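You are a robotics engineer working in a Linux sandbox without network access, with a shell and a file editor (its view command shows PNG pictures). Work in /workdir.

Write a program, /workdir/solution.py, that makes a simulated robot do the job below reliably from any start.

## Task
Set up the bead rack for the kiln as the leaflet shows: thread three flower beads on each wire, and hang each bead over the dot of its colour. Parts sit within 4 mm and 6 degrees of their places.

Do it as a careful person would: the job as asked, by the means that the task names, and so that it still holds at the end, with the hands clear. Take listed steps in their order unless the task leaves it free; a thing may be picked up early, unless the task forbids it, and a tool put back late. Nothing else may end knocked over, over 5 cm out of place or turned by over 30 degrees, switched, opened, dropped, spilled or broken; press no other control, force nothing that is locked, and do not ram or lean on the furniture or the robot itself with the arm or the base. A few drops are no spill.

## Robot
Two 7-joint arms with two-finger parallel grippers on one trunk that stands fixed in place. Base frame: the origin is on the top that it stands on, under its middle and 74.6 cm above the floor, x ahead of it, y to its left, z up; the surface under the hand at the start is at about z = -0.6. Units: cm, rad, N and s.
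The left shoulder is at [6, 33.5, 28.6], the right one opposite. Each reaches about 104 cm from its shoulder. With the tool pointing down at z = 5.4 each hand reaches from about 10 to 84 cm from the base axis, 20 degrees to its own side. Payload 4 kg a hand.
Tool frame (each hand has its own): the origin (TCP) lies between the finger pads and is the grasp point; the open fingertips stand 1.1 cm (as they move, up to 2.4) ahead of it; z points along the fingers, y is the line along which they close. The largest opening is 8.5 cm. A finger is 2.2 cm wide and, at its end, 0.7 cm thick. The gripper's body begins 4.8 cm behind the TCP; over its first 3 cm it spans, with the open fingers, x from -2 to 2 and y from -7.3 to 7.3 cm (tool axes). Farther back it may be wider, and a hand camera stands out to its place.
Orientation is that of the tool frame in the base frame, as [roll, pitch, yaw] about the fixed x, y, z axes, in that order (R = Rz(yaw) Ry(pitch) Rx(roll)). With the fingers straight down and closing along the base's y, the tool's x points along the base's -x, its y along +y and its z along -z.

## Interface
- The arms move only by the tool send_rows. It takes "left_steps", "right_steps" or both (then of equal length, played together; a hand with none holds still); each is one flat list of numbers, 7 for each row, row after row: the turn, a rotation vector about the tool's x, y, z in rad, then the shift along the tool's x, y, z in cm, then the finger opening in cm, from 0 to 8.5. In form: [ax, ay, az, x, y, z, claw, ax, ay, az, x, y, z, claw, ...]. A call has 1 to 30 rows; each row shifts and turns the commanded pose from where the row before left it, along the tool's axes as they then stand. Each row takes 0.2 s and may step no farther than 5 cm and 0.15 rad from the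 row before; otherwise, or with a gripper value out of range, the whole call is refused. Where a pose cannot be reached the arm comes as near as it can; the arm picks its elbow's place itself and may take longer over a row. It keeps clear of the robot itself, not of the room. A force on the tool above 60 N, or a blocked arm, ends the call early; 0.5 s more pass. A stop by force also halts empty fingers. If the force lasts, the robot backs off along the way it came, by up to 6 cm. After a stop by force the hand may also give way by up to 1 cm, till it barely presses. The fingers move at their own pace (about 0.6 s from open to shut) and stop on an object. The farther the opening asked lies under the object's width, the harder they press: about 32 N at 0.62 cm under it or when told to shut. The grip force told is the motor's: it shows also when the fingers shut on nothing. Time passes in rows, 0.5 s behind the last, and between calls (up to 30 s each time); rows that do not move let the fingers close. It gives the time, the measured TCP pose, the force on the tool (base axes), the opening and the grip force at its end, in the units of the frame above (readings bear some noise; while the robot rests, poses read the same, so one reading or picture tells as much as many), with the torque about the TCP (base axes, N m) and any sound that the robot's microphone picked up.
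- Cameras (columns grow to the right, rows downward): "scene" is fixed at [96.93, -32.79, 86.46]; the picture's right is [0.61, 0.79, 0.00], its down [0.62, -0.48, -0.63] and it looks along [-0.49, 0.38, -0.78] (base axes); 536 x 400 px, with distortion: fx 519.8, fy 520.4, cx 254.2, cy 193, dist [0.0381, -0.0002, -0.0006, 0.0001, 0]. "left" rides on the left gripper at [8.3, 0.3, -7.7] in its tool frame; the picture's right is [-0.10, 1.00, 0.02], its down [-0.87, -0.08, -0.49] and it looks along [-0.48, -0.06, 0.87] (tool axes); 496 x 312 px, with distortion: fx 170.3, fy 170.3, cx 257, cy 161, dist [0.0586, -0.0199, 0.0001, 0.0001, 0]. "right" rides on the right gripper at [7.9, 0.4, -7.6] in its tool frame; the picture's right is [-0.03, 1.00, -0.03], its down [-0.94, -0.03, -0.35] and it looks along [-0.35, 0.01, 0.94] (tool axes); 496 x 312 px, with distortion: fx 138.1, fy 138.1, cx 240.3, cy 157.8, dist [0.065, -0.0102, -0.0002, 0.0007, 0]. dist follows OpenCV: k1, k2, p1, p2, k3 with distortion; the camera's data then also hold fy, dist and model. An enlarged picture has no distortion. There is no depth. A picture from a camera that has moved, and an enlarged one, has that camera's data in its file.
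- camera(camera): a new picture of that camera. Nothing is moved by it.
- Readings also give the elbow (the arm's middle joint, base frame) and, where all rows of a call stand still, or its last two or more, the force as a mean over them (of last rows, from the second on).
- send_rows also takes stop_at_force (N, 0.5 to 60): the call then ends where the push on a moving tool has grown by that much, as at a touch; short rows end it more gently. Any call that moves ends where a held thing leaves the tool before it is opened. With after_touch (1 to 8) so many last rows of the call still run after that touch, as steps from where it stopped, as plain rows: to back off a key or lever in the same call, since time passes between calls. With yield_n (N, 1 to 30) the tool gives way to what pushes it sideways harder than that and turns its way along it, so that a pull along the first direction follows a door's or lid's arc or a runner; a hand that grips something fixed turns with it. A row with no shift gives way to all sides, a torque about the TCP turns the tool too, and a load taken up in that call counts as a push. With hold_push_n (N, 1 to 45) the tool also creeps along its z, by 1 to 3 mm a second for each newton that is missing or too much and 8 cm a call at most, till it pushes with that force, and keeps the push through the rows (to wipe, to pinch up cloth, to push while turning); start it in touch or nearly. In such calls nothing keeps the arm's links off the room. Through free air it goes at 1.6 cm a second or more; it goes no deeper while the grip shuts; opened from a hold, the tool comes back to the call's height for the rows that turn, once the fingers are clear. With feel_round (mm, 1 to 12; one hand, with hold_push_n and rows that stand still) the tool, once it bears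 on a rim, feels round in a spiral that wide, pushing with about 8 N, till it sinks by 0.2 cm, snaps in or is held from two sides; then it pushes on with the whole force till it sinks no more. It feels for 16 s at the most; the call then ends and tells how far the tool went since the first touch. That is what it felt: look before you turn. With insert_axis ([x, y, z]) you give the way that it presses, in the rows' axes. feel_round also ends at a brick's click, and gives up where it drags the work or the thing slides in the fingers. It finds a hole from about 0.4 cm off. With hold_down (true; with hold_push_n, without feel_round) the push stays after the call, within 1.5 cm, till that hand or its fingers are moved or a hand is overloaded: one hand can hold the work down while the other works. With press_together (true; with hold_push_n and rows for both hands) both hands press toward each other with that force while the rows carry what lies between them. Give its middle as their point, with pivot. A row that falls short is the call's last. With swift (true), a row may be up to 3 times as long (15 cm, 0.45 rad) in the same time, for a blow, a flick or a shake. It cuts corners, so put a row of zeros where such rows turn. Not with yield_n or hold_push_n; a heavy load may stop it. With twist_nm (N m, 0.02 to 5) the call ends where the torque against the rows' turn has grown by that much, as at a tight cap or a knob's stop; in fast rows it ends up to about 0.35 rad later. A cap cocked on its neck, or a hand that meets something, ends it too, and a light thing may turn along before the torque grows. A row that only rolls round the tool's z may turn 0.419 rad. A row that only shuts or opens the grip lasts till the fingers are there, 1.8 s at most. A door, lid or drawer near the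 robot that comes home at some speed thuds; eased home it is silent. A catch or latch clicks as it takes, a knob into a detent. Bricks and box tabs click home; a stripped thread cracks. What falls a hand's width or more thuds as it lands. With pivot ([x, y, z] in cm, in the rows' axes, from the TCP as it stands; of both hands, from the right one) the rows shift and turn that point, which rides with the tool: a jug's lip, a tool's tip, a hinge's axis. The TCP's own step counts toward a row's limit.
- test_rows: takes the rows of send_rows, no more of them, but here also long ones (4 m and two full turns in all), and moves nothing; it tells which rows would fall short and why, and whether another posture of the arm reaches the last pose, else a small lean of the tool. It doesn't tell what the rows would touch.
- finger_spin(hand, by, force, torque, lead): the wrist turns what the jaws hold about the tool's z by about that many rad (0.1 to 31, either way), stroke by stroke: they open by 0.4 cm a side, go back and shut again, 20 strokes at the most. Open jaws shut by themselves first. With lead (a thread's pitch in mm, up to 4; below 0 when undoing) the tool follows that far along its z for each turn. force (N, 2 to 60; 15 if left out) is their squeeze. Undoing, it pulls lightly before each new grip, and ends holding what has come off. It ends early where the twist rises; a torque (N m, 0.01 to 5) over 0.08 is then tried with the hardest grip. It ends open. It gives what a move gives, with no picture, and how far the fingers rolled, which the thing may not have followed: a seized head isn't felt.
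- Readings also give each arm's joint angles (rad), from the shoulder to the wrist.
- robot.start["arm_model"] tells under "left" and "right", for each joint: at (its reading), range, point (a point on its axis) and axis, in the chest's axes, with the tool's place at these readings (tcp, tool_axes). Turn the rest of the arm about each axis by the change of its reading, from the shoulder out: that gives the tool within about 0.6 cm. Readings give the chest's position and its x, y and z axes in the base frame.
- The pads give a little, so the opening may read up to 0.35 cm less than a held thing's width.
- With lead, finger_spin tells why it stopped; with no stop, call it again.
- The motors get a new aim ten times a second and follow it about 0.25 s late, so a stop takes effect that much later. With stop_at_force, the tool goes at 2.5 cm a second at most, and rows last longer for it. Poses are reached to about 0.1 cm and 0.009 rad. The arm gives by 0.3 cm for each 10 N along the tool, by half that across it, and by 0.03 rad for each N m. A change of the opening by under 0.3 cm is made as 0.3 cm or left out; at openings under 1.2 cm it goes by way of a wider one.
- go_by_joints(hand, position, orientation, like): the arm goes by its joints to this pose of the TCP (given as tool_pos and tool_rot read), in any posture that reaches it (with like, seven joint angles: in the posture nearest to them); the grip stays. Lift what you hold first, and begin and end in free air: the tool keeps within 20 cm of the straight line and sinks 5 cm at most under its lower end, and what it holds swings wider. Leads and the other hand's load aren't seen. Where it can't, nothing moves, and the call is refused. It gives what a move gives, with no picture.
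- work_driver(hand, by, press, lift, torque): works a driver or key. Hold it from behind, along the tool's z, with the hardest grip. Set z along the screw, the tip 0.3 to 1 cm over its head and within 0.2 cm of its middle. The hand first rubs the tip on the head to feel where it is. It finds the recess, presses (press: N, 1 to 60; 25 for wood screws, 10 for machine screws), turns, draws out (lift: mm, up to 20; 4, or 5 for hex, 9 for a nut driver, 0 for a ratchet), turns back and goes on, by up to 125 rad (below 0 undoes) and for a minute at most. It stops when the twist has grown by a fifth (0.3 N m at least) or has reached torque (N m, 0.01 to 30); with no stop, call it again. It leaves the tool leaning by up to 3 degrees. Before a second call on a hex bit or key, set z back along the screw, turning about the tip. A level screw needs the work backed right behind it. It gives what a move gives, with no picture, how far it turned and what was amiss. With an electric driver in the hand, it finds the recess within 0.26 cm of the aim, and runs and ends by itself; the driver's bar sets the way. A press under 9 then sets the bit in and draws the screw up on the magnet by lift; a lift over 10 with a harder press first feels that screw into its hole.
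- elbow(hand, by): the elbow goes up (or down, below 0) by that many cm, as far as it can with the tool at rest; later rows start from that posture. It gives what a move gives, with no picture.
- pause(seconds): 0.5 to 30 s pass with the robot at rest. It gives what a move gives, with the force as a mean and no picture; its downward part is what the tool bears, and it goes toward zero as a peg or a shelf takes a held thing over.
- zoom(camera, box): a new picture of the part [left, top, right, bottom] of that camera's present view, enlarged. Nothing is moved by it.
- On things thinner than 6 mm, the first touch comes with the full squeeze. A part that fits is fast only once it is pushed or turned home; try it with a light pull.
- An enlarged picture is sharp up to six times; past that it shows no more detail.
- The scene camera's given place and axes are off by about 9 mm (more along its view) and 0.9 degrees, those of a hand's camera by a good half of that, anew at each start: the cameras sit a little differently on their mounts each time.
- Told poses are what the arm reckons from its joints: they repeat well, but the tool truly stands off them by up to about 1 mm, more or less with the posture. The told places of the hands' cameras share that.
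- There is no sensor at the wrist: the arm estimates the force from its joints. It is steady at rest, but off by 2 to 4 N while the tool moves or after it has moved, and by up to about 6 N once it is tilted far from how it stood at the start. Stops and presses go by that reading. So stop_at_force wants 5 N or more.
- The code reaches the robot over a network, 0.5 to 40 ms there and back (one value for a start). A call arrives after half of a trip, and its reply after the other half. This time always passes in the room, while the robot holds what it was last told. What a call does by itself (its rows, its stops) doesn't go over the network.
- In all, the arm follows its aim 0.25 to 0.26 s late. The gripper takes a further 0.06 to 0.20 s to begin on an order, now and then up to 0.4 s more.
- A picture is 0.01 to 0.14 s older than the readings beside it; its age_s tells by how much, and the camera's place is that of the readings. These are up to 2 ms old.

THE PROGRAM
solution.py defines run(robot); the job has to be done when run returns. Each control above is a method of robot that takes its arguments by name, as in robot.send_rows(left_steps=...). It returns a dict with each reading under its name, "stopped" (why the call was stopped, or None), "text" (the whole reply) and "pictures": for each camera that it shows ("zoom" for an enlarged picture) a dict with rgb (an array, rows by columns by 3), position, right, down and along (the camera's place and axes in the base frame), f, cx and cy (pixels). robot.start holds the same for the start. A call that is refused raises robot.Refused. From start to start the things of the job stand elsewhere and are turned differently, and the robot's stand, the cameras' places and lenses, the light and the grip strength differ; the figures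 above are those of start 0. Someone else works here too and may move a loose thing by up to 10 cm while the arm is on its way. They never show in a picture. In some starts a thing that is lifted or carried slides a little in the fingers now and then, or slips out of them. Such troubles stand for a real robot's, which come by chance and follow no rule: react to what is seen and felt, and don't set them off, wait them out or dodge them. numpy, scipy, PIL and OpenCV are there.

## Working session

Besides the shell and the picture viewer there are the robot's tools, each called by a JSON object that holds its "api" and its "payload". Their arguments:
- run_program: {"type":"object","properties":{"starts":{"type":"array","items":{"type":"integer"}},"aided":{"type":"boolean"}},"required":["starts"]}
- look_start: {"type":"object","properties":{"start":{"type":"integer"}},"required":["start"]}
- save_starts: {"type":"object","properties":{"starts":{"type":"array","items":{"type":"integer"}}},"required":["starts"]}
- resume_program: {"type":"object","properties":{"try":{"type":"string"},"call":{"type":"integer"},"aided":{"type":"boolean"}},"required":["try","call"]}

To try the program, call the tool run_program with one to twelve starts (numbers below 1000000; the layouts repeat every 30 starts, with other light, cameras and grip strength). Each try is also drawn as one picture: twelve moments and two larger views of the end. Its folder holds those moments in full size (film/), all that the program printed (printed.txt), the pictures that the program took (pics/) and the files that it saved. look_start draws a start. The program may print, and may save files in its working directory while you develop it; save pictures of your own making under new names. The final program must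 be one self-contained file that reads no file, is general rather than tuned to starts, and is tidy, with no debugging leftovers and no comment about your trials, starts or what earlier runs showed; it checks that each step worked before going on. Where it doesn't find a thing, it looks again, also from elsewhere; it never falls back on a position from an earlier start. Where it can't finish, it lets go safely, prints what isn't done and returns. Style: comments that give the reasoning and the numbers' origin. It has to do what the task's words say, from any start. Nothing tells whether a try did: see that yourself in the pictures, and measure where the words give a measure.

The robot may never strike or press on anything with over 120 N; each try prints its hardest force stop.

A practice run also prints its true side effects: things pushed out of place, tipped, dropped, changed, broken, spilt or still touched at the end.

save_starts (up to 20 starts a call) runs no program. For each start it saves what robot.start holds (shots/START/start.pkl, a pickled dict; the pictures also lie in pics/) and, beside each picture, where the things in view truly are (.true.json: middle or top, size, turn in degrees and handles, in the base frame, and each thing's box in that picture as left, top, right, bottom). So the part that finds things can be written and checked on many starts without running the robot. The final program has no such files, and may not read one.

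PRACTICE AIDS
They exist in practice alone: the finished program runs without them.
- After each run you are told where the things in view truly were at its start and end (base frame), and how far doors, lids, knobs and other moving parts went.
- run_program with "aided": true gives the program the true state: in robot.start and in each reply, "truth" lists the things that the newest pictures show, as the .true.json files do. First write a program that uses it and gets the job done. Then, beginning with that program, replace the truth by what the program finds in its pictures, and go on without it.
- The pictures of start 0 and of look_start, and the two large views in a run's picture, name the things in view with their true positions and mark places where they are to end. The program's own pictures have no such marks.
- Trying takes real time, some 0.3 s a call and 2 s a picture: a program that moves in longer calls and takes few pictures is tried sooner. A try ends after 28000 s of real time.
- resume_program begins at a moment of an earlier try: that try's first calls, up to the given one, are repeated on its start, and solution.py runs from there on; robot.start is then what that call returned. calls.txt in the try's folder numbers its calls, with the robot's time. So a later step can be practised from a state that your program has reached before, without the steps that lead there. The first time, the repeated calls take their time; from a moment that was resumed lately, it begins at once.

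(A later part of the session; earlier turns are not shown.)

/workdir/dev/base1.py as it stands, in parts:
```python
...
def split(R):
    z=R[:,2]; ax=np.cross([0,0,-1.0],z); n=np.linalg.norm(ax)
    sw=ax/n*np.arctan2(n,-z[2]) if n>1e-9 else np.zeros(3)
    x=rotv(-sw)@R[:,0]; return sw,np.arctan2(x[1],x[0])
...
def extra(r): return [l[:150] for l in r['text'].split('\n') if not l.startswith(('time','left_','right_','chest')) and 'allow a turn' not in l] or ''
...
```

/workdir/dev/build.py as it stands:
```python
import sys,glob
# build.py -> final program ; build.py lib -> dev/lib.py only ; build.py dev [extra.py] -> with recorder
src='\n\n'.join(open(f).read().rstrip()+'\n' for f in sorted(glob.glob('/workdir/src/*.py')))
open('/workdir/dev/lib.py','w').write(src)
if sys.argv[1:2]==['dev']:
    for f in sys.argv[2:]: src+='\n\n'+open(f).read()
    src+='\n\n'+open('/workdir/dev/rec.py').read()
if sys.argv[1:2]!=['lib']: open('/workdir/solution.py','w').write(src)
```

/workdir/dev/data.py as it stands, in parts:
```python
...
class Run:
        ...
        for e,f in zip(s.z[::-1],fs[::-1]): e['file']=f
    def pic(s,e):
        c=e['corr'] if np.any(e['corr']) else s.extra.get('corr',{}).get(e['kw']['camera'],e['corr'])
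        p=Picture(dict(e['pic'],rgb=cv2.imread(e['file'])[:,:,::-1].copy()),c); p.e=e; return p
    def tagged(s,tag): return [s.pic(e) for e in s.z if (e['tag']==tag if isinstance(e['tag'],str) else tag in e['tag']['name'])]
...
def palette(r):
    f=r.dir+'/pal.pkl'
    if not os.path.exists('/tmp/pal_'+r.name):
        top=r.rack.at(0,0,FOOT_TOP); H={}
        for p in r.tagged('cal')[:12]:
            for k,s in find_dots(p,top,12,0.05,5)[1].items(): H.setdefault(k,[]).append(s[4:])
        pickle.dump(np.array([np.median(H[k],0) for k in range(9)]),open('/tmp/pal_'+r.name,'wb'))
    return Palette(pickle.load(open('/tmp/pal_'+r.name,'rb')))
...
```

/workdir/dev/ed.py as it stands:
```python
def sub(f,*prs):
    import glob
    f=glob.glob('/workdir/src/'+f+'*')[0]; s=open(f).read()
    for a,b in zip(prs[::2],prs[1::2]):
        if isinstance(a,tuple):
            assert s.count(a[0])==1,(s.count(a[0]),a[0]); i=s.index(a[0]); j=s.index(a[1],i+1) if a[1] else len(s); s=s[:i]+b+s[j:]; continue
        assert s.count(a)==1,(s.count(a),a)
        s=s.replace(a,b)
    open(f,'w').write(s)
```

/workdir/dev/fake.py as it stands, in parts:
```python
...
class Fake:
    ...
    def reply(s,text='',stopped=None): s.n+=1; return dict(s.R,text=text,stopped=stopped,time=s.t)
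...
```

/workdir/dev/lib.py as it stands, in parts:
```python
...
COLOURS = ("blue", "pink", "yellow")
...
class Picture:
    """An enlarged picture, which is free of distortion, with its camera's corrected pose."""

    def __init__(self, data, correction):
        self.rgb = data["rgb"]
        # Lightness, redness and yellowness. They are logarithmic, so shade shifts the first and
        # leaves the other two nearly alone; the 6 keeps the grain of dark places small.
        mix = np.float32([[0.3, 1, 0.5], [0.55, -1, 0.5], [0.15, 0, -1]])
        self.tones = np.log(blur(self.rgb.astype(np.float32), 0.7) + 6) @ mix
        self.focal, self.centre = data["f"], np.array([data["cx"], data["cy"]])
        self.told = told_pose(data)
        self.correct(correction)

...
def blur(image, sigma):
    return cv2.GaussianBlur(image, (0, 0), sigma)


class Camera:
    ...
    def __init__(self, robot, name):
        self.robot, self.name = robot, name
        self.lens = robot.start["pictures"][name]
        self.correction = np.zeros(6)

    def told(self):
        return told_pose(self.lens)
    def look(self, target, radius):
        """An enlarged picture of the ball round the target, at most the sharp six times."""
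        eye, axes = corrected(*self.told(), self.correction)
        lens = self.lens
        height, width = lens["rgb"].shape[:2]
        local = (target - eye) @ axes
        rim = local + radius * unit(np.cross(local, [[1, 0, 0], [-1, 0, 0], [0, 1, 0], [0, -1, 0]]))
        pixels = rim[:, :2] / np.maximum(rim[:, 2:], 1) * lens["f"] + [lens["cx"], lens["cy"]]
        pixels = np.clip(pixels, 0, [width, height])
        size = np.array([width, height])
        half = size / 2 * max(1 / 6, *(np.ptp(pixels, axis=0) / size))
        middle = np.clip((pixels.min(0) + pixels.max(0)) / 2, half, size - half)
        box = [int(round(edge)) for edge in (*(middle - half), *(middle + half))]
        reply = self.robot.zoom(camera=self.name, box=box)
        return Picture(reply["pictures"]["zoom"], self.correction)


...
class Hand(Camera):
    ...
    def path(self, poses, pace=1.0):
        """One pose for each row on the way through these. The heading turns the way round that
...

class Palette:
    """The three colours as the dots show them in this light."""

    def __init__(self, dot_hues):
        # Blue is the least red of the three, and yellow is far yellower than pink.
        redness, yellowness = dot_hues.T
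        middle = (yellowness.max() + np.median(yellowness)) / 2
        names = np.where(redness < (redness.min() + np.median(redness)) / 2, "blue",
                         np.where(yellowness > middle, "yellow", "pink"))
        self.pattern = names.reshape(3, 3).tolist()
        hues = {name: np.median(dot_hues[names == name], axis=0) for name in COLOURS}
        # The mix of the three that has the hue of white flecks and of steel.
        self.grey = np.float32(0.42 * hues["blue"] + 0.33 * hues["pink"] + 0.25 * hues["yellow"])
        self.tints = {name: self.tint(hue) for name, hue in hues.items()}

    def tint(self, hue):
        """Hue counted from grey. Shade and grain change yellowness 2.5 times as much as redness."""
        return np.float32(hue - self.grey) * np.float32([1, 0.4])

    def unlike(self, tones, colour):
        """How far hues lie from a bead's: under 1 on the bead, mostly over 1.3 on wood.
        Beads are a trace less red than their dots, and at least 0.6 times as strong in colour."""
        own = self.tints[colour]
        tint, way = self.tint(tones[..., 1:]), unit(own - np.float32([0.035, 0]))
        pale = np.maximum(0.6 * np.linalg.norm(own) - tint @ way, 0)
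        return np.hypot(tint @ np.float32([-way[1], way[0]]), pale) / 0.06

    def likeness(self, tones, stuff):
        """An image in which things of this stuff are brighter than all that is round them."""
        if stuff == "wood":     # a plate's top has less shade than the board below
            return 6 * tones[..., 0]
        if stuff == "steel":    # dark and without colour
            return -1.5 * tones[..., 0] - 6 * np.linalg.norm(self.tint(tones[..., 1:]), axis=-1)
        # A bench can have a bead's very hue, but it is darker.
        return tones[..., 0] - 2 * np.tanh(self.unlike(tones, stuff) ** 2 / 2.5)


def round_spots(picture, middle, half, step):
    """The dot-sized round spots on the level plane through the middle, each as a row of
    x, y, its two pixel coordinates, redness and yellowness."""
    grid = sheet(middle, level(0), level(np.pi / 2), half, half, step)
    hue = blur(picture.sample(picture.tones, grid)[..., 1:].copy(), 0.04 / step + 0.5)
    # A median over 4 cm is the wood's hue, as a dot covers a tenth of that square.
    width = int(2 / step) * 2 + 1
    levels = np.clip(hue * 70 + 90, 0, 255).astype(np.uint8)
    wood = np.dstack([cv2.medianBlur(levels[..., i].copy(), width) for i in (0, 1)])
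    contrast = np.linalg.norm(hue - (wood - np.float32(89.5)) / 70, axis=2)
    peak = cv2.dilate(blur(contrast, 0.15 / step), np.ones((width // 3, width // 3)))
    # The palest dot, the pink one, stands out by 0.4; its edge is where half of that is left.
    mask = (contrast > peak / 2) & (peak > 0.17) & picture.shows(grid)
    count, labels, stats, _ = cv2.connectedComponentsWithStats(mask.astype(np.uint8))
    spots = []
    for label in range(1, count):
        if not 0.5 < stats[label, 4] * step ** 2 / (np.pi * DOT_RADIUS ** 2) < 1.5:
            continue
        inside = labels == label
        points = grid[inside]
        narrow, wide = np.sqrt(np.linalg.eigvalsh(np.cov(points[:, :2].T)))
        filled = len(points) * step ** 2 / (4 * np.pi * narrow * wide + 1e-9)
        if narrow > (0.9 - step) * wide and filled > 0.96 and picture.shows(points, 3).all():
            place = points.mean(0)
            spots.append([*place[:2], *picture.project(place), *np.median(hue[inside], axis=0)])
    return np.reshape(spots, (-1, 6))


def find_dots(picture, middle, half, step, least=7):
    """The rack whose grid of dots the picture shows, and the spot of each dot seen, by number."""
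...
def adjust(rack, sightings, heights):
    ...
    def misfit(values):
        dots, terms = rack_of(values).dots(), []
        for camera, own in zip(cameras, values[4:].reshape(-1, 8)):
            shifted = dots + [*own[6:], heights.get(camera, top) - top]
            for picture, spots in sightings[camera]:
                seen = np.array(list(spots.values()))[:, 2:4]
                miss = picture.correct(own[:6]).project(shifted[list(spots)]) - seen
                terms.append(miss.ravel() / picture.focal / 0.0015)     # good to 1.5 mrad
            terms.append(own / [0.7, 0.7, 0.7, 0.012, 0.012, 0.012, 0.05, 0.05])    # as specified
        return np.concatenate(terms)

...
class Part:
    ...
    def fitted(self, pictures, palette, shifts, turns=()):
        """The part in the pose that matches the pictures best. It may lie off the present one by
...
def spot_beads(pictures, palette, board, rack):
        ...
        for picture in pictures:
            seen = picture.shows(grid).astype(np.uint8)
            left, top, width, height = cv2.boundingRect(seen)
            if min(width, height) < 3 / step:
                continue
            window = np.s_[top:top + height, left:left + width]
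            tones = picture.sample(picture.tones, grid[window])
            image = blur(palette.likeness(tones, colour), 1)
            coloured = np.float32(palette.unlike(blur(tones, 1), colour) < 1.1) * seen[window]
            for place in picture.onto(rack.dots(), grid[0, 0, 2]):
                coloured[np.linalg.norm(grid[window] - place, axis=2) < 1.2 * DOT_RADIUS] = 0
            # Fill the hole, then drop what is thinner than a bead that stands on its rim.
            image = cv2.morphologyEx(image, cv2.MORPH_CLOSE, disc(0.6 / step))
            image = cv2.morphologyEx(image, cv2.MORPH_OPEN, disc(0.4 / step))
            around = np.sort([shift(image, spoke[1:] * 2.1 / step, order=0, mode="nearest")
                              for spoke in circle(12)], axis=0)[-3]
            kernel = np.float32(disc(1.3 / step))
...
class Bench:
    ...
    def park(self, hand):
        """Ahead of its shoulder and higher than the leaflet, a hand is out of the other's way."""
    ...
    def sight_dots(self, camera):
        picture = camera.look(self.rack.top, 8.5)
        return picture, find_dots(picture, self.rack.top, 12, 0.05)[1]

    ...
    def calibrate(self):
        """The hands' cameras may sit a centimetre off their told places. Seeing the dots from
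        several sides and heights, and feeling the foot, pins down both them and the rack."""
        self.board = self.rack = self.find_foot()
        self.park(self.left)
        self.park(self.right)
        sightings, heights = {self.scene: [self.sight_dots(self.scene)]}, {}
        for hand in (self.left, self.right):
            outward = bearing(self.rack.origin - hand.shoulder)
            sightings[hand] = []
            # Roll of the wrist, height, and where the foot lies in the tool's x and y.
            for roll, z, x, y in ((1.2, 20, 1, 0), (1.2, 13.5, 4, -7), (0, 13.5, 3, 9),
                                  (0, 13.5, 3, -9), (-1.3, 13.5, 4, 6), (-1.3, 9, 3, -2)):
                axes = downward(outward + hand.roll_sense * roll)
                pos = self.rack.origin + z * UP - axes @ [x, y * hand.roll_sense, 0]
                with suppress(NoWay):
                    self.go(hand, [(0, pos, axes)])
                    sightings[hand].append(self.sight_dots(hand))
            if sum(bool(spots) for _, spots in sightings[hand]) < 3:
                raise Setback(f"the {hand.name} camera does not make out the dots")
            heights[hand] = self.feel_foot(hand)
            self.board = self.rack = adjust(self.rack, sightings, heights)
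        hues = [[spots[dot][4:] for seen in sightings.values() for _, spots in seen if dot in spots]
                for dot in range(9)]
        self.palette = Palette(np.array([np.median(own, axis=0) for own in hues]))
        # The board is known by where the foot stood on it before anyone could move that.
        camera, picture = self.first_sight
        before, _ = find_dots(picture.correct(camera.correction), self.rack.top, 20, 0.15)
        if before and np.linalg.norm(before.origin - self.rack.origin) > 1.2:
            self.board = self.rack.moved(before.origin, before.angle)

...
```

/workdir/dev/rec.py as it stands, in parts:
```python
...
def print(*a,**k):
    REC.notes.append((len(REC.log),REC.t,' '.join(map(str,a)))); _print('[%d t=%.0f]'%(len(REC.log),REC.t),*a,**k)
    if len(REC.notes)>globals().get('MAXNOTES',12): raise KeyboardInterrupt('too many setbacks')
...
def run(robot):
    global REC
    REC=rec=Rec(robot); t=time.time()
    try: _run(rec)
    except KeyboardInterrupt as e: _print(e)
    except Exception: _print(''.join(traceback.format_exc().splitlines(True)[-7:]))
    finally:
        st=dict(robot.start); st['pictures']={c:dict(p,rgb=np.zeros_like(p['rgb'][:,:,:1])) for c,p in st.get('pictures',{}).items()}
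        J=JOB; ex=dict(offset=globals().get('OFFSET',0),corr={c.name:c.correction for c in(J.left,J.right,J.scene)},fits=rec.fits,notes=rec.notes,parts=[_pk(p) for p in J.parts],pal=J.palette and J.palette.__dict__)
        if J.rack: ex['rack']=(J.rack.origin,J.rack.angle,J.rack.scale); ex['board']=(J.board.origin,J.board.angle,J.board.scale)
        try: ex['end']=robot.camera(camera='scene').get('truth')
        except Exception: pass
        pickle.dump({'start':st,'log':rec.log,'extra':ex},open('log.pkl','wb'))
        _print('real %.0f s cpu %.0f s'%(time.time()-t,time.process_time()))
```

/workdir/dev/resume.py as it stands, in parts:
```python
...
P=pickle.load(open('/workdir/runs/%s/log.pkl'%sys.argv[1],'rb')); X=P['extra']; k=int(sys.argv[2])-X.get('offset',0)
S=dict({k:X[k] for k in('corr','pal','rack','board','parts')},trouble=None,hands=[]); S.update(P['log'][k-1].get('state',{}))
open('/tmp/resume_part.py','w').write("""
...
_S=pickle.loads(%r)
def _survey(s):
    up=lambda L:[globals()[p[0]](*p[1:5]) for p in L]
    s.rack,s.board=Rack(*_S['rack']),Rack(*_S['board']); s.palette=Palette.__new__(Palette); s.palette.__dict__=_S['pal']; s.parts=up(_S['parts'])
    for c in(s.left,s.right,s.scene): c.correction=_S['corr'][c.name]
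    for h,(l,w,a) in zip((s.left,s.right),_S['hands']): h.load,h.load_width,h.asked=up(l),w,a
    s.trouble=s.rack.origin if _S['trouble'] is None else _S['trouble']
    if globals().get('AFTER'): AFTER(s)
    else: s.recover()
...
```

View /workdir/dev/v.png

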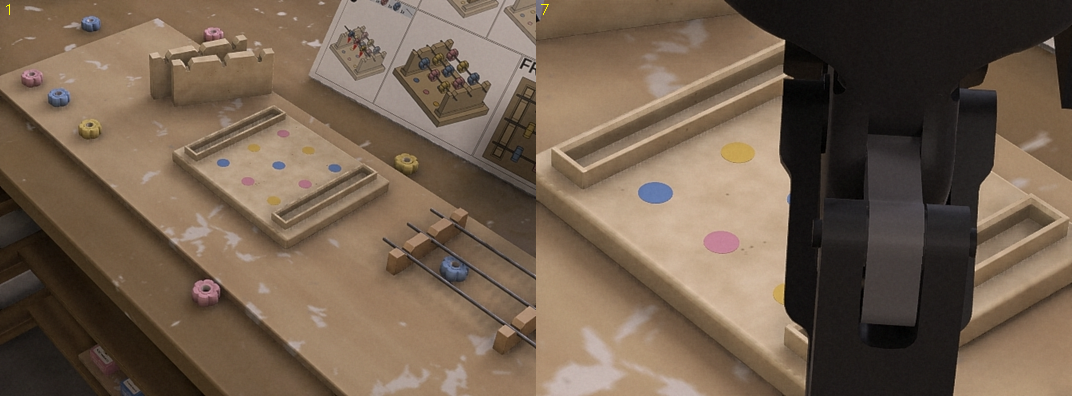

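```bash
cd /workdir && cp dev/lib.py dev/lib_old.py && python3 - <<'EOF'
import sys; sys.path.insert(0,'/workdir/dev')
from ed import sub
sub('10','''    def __init__(self, data, correction):
        self.rgb''','''    def __init__(self, data, correction, cast):
        self.rgb''',
'''        self.tones = np.log(blur(self.rgb.astype(np.float32), 0.7) + 6) @ mix
''','''        self.tones = np.log(blur(np.float32(self.rgb), 0.7) + 6) @ mix - np.float32([0, *cast])
''',
'''        self.correction = np.zeros(6)
''','''        self.correction = np.zeros(6)
        self.cast = np.zeros(2)     # the hue in which it shows grey things
''',
'''Picture(reply["pictures"]["zoom"], self.correction)''','''Picture(reply["pictures"]["zoom"], self.correction, self.cast)''')
sub('20',('class Palette:','def round_spots'),'''class Palette:
    """The three colours as the dots show them in this light."""

    # For each colour, a mix of redness and yellowness in which it stands out from wood and from
    # the other two, and which glare and shade change little.
    TELLING = {"blue": [-1, -0.2], "pink": [1, -0.5], "yellow": [-1.4, 1]}

    def __init__(self, dot_hues):
        # Blue is the least red of the three, and yellow is far yellower than pink.
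        redness, yellowness = dot_hues.T
        middle = (yellowness.max() + np.median(yellowness)) / 2
        names = np.where(redness < (redness.min() + np.median(redness)) / 2, "blue",
                         np.where(yellowness > middle, "yellow", "pink"))
        self.pattern = names.reshape(3, 3).tolist()
        self.hues = {name: np.median(dot_hues[names == name], axis=0) for name in COLOURS}
        # The blend of the three that has the hue of white flecks and of steel.
        self.grey = np.dot([0.42, 0.33, 0.25], list(self.hues.values()))

    def coloured(self, tones, colour):
        """1 on a bead of this colour, which has 0.7 of its dot's strength; 0 on wood, with 0.15."""
        mix = np.divide(self.TELLING[colour], (self.hues[colour] - self.grey) @ self.TELLING[colour])
        return (1 + np.tanh((tones[..., 1:] @ np.float32(mix) - 0.42) / 0.2)) / 2

    def likeness(self, tones, stuff):
        """An image in which things of this stuff are brighter than all that is round them."""
        if stuff == "wood":     # a plate's top has less shade than the board below
            return 6 * tones[..., 0]
        if stuff == "steel":    # dark and without colour; yellowness is the grainier measure
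            return -1.5 * tones[..., 0] - 6 * np.hypot(tones[..., 1], 0.4 * tones[..., 2])
        # A bench can have a bead's very hue, but it is darker. Black has a lightness of 2.
        return (tones[..., 0] - 2) * self.coloured(tones, stuff)


''',
'''    x, y, its two pixel coordinates, redness and yellowness."""''','''    four pairs: x and y, its pixel, its hue counted from that of the wood round it, and that."""''',
'''    contrast = np.linalg.norm(hue - (wood - np.float32(89.5)) / 70, axis=2)
''','''    wood = (wood - np.float32(89.5)) / 70
    hues, contrast = np.dstack([hue - wood, wood]), np.linalg.norm(hue - wood, axis=2)
''','np.median(hue[inside], axis=0)','np.median(hues[inside], axis=0)','(-1, 6))','(-1, 8))')
sub('30','''np.float32(palette.unlike(blur(tones, 1), colour) < 1.1) * seen[window]''','''palette.coloured(blur(tones, 1), colour) * seen[window]''')
sub('40','''        self.park(self.left)
        self.park(self.right)
        sightings, heights = {self.scene: [self.sight_dots(self.scene)]}, {}
''','''        sightings, heights = {self.scene: [self.sight_dots(self.scene)]}, {}
        self.park(self.left)
        self.park(self.right)
        sightings[self.scene].append(self.sight_dots(self.scene))       # a hand may have hidden them
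''',
'''        hues = [[spots[dot][4:] for''','''        hues = [[spots[dot][4:6] for''',
'''        # The board is known by where''','''        for camera, seen in sightings.items():
            woods = [spot[6:] for _, spots in seen for spot in spots.values()]
            camera.cast += np.median(woods, axis=0) + self.palette.grey if woods else 0
        # The board is known by where''')
s=open('dev/data.py').read()
s=s.replace(".copy()),c); p.e=e",".copy()),c,s.cast().get(e['kw']['camera'],[0,0]) if wb else [0,0]); p.e=e").replace("def pic(s,e):","""def cast(s):
        if not hasattr(s,'_c'):
            f='/tmp/wb_'+s.name
            if 'cast' in s.extra: s._c=s.extra['cast']; s.pal=Palette.__new__(Palette); s.pal.__dict__=s.extra['pal']; return s._c
            if not os.path.exists(f):
                S={}
                for e in s.z:
                    if 'sight_dots' in e['stack'] or 'find_foot' in e['stack']: S.setdefault(e['kw']['camera'],[]).append(find_dots(s.pic(e,False),s.rack.top,12,0.05)[1])
                pickle.dump(S,open(f,'wb'))
            S=pickle.load(open(f,'rb')); s.pal=Palette(np.array([np.median([x[d][4:6] for v in S.values() for x in v if d in x],0) for d in range(9)]))
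            s._c={c:np.median([p[6:] for x in v for p in x.values()],0)+s.pal.grey for c,v in S.items() if any(v)}
        return s._c
    def pic(s,e,wb=True):""")
open('dev/data.py','w').write(s)
s=open('dev/rec.py').read().replace("fits=rec.fits,","cast={c.name:c.cast for c in(J.left,J.right,J.scene)},fits=rec.fits,"); open('dev/rec.py','w').write(s)
s=open('dev/resume.py').read().replace("S=dict({k","sys.path.insert(0,'/workdir/dev'); from data import Run; r=Run(sys.argv[1]); X['cast']=r.cast(); X['pal']=r.pal.__dict__\nS=dict({k").replace("('corr','pal'","('corr','cast','pal'").replace("c.correction=_S['corr'][c.name]","c.correction=_S['corr'][c.name]; c.cast=_S['cast'].get(c.name,c.cast)"); open('dev/resume.py','w').write(s)
EOF
python3 dev/build.py lib; cat > dev/refit.py <<'EOF'
# refit.py : refits recorded bead fits with the present lib, compares with truth
import os; os.environ['OMP_NUM_THREADS']='1'; os.environ['OPENBLAS_NUM_THREADS']='1'
from data import *
import lib,collections
from multiprocessing import Pool
np.set_printoptions(precision=2,suppress=True,linewidth=200)
def one(name):
    r=Run(name); r.cast(); out=[]; T=[]; tr={}
    for e in r.log:
        if e.get('truth'): T=e['truth']
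        tr[e['i']]=T
    for f in r.extra['fits']:
        a=f['a']
        if a[0] not in KINDS or 'spot_level' in f['stack'] or name=='019_start7' and f['i']>300: continue
        g=getattr(lib,a[0])(*a[1:5]); n=g.fitted([r.pic(r.log[i-1]) for i in f['pics']],r.pal,f['shifts'],f['turns'])
        C=np.array([t['centre'] for t in tr[f['i']] if ('flower' if 'Bead' in a[0] else 'wire') in t['name']] or [[0,0,0]]); c=C[np.linalg.norm(C-f['b'][3],axis=1).argmin()]
        pr=(lambda d:abs(d@g.axis)) if a[0]=='ThreadedBead' else (lambda d:np.linalg.norm(d[:2]))
        out.append((a[0],f['stack'][-1] if f['stack'][-1][0]!='<' else f['stack'][-2],a[1],name.split('start')[1],f['i'],f['b'][5],n.match,pr(f['b'][3]-c),pr(n.centre-c),np.linalg.norm(f['b'][3]-c)))
    return out
KINDS=sys.argv[1].split(',')
names=[os.path.basename(d) for p in sys.argv[2:] for d in sorted(glob.glob('/workdir/runs/%s*'%p))]
with Pool(2) as P: O=sum(P.map(one,names),[])
pickle.dump(O,open('/tmp/refit.pkl','wb'))
G=collections.defaultdict(list)
for o in O: G[o[:2]+(o[9]<1.2,)].append(o)
for k,v in sorted(G.items()):
    A=np.array([o[5:9] for o in v])
    if k[2]:
        print(k[:2],len(v),'match old',np.percentile(A[:,0],[0,2,50]),'new',np.percentile(A[:,1],[0,2,50]),'err old',np.percentile(A[:,2],[50,95,100]),'new',np.percentile(A[:,3],[50,95,100]))
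        print('     weakest',['%s:%d %s %.2f'%(o[3],o[4],o[2][0],o[6]) for o in sorted(v,key=lambda o:o[6])[:3]],'worst',['%s:%d %s %.2f'%(o[3],o[4],o[2][0],o[8]) for o in sorted(v,key=lambda o:-o[8])[:3]])
    else: print(k[:2],'FALSE',['%s:%d %s %.2f>%.2f'%(o[3],o[4],o[2][0],o[5],o[6]) for o in sorted(v,key=lambda o:-o[6])[:6]])
EOF
time python3 dev/refit.py Bead,ThreadedBead 019 020
```

```text
('Bead', 'expect_bead') 174 match old [0.3  0.78 0.95] new [0.54 0.91 0.96] err old [0.14 0.24 0.34] new [0.16 0.25 0.33]
     weakest ['68:642 y 0.54', '68:258 p 0.73', '68:361 p 0.91'] worst ['2:481 y 0.33', '20:433 y 0.31', '74:429 y 0.31']
('Bead', 'inspect') FALSE ['22:340 p 0.98>0.99', '60:540 y 0.50>0.49', '60:543 y 0.45>0.48', '60:881 y 0.21>0.44', '60:657 y 0.21>0.44', '65:181 p 0.42>0.42']
('Bead', 'inspect') 331 match old [0.69 0.77 0.95] new [0.75 0.87 0.99] err old [0.09 0.22 0.35] new [0.08 0.17 0.35]
     weakest ['72:173 y 0.75', '74:127 p 0.75', '65:142 b 0.80'] worst ['65:212 y 0.35', '74:127 p 0.27', '3:220 b 0.24']
('Bead', 'settled') FALSE ['22:340 p 0.98>0.99']
('Bead', 'settled') 308 match old [0.71 0.79 0.95] new [0.8  0.89 0.99] err old [0.08 0.16 0.2 ] new [0.07 0.16 0.22]
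     weakest ['65:142 b 0.80', '70:189 y 0.81', '15:163 b 0.82'] worst ['15:211 p 0.22', '3:148 y 0.19', '3:220 b 0.19']
('Bead', 'take') FALSE ['22:343 p 1.00>1.00', '72:365 y 0.42>0.07', '74:561 y 0.02>0.04', '60:406 y 0.03>0.01', '23:200 b 0.08>0.00']
('Bead', 'take') 306 match old [0.33 0.64 0.91] new [0.34 0.8  1.  ] err old [0.08 0.17 0.64] new [0.08 0.16 0.46]
     weakest ['74:580 y 0.34', '74:620 y 0.36', '74:640 y 0.39'] worst ['74:516 p 0.46', '61:211 b 0.30', '70:192 b 0.28']
('Bead', 'thread') 176 match old [0.57 0.65 0.86] new [0.81 0.84 0.97] err old [0.08 0.18 0.24] new [0.07 0.14 0.18]
     weakest ['71:512 y 0.81', '18:409 y 0.82', '71:220 y 0.83'] worst ['66:601 p 0.18', '20:414 b 0.18', '66:376 p 0.16']
('ThreadedBead', 'beads_on') FALSE ['60:749 y 0.18>0.20']
('ThreadedBead', 'beads_on') 1055 match old [0.51 0.73 0.98] new [0.6  0.84 0.98] err old [0.04 0.13 0.24] new [0.04 0.14 0.23]
     weakest ['68:427 p 0.60', '60:491 p 0.67', '60:509 p 0.68'] worst ['15:754 y 0.23', '15:742 y 0.20', '20:694 p 0.19']
real	1m34.758s
user	2m51.899s
sys	0m4.826s
```

```bash
cd /workdir && ls && wc -l src/*
```

```text
dev
pics
runs
shots
solution.py
src
start0
  213 src/10_base.py
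  230 src/15_hand.py
  149 src/20_foot.py
  388 src/30_things.py
  330 src/40_bench.py
  645 src/50_job.py
 1955 total
```

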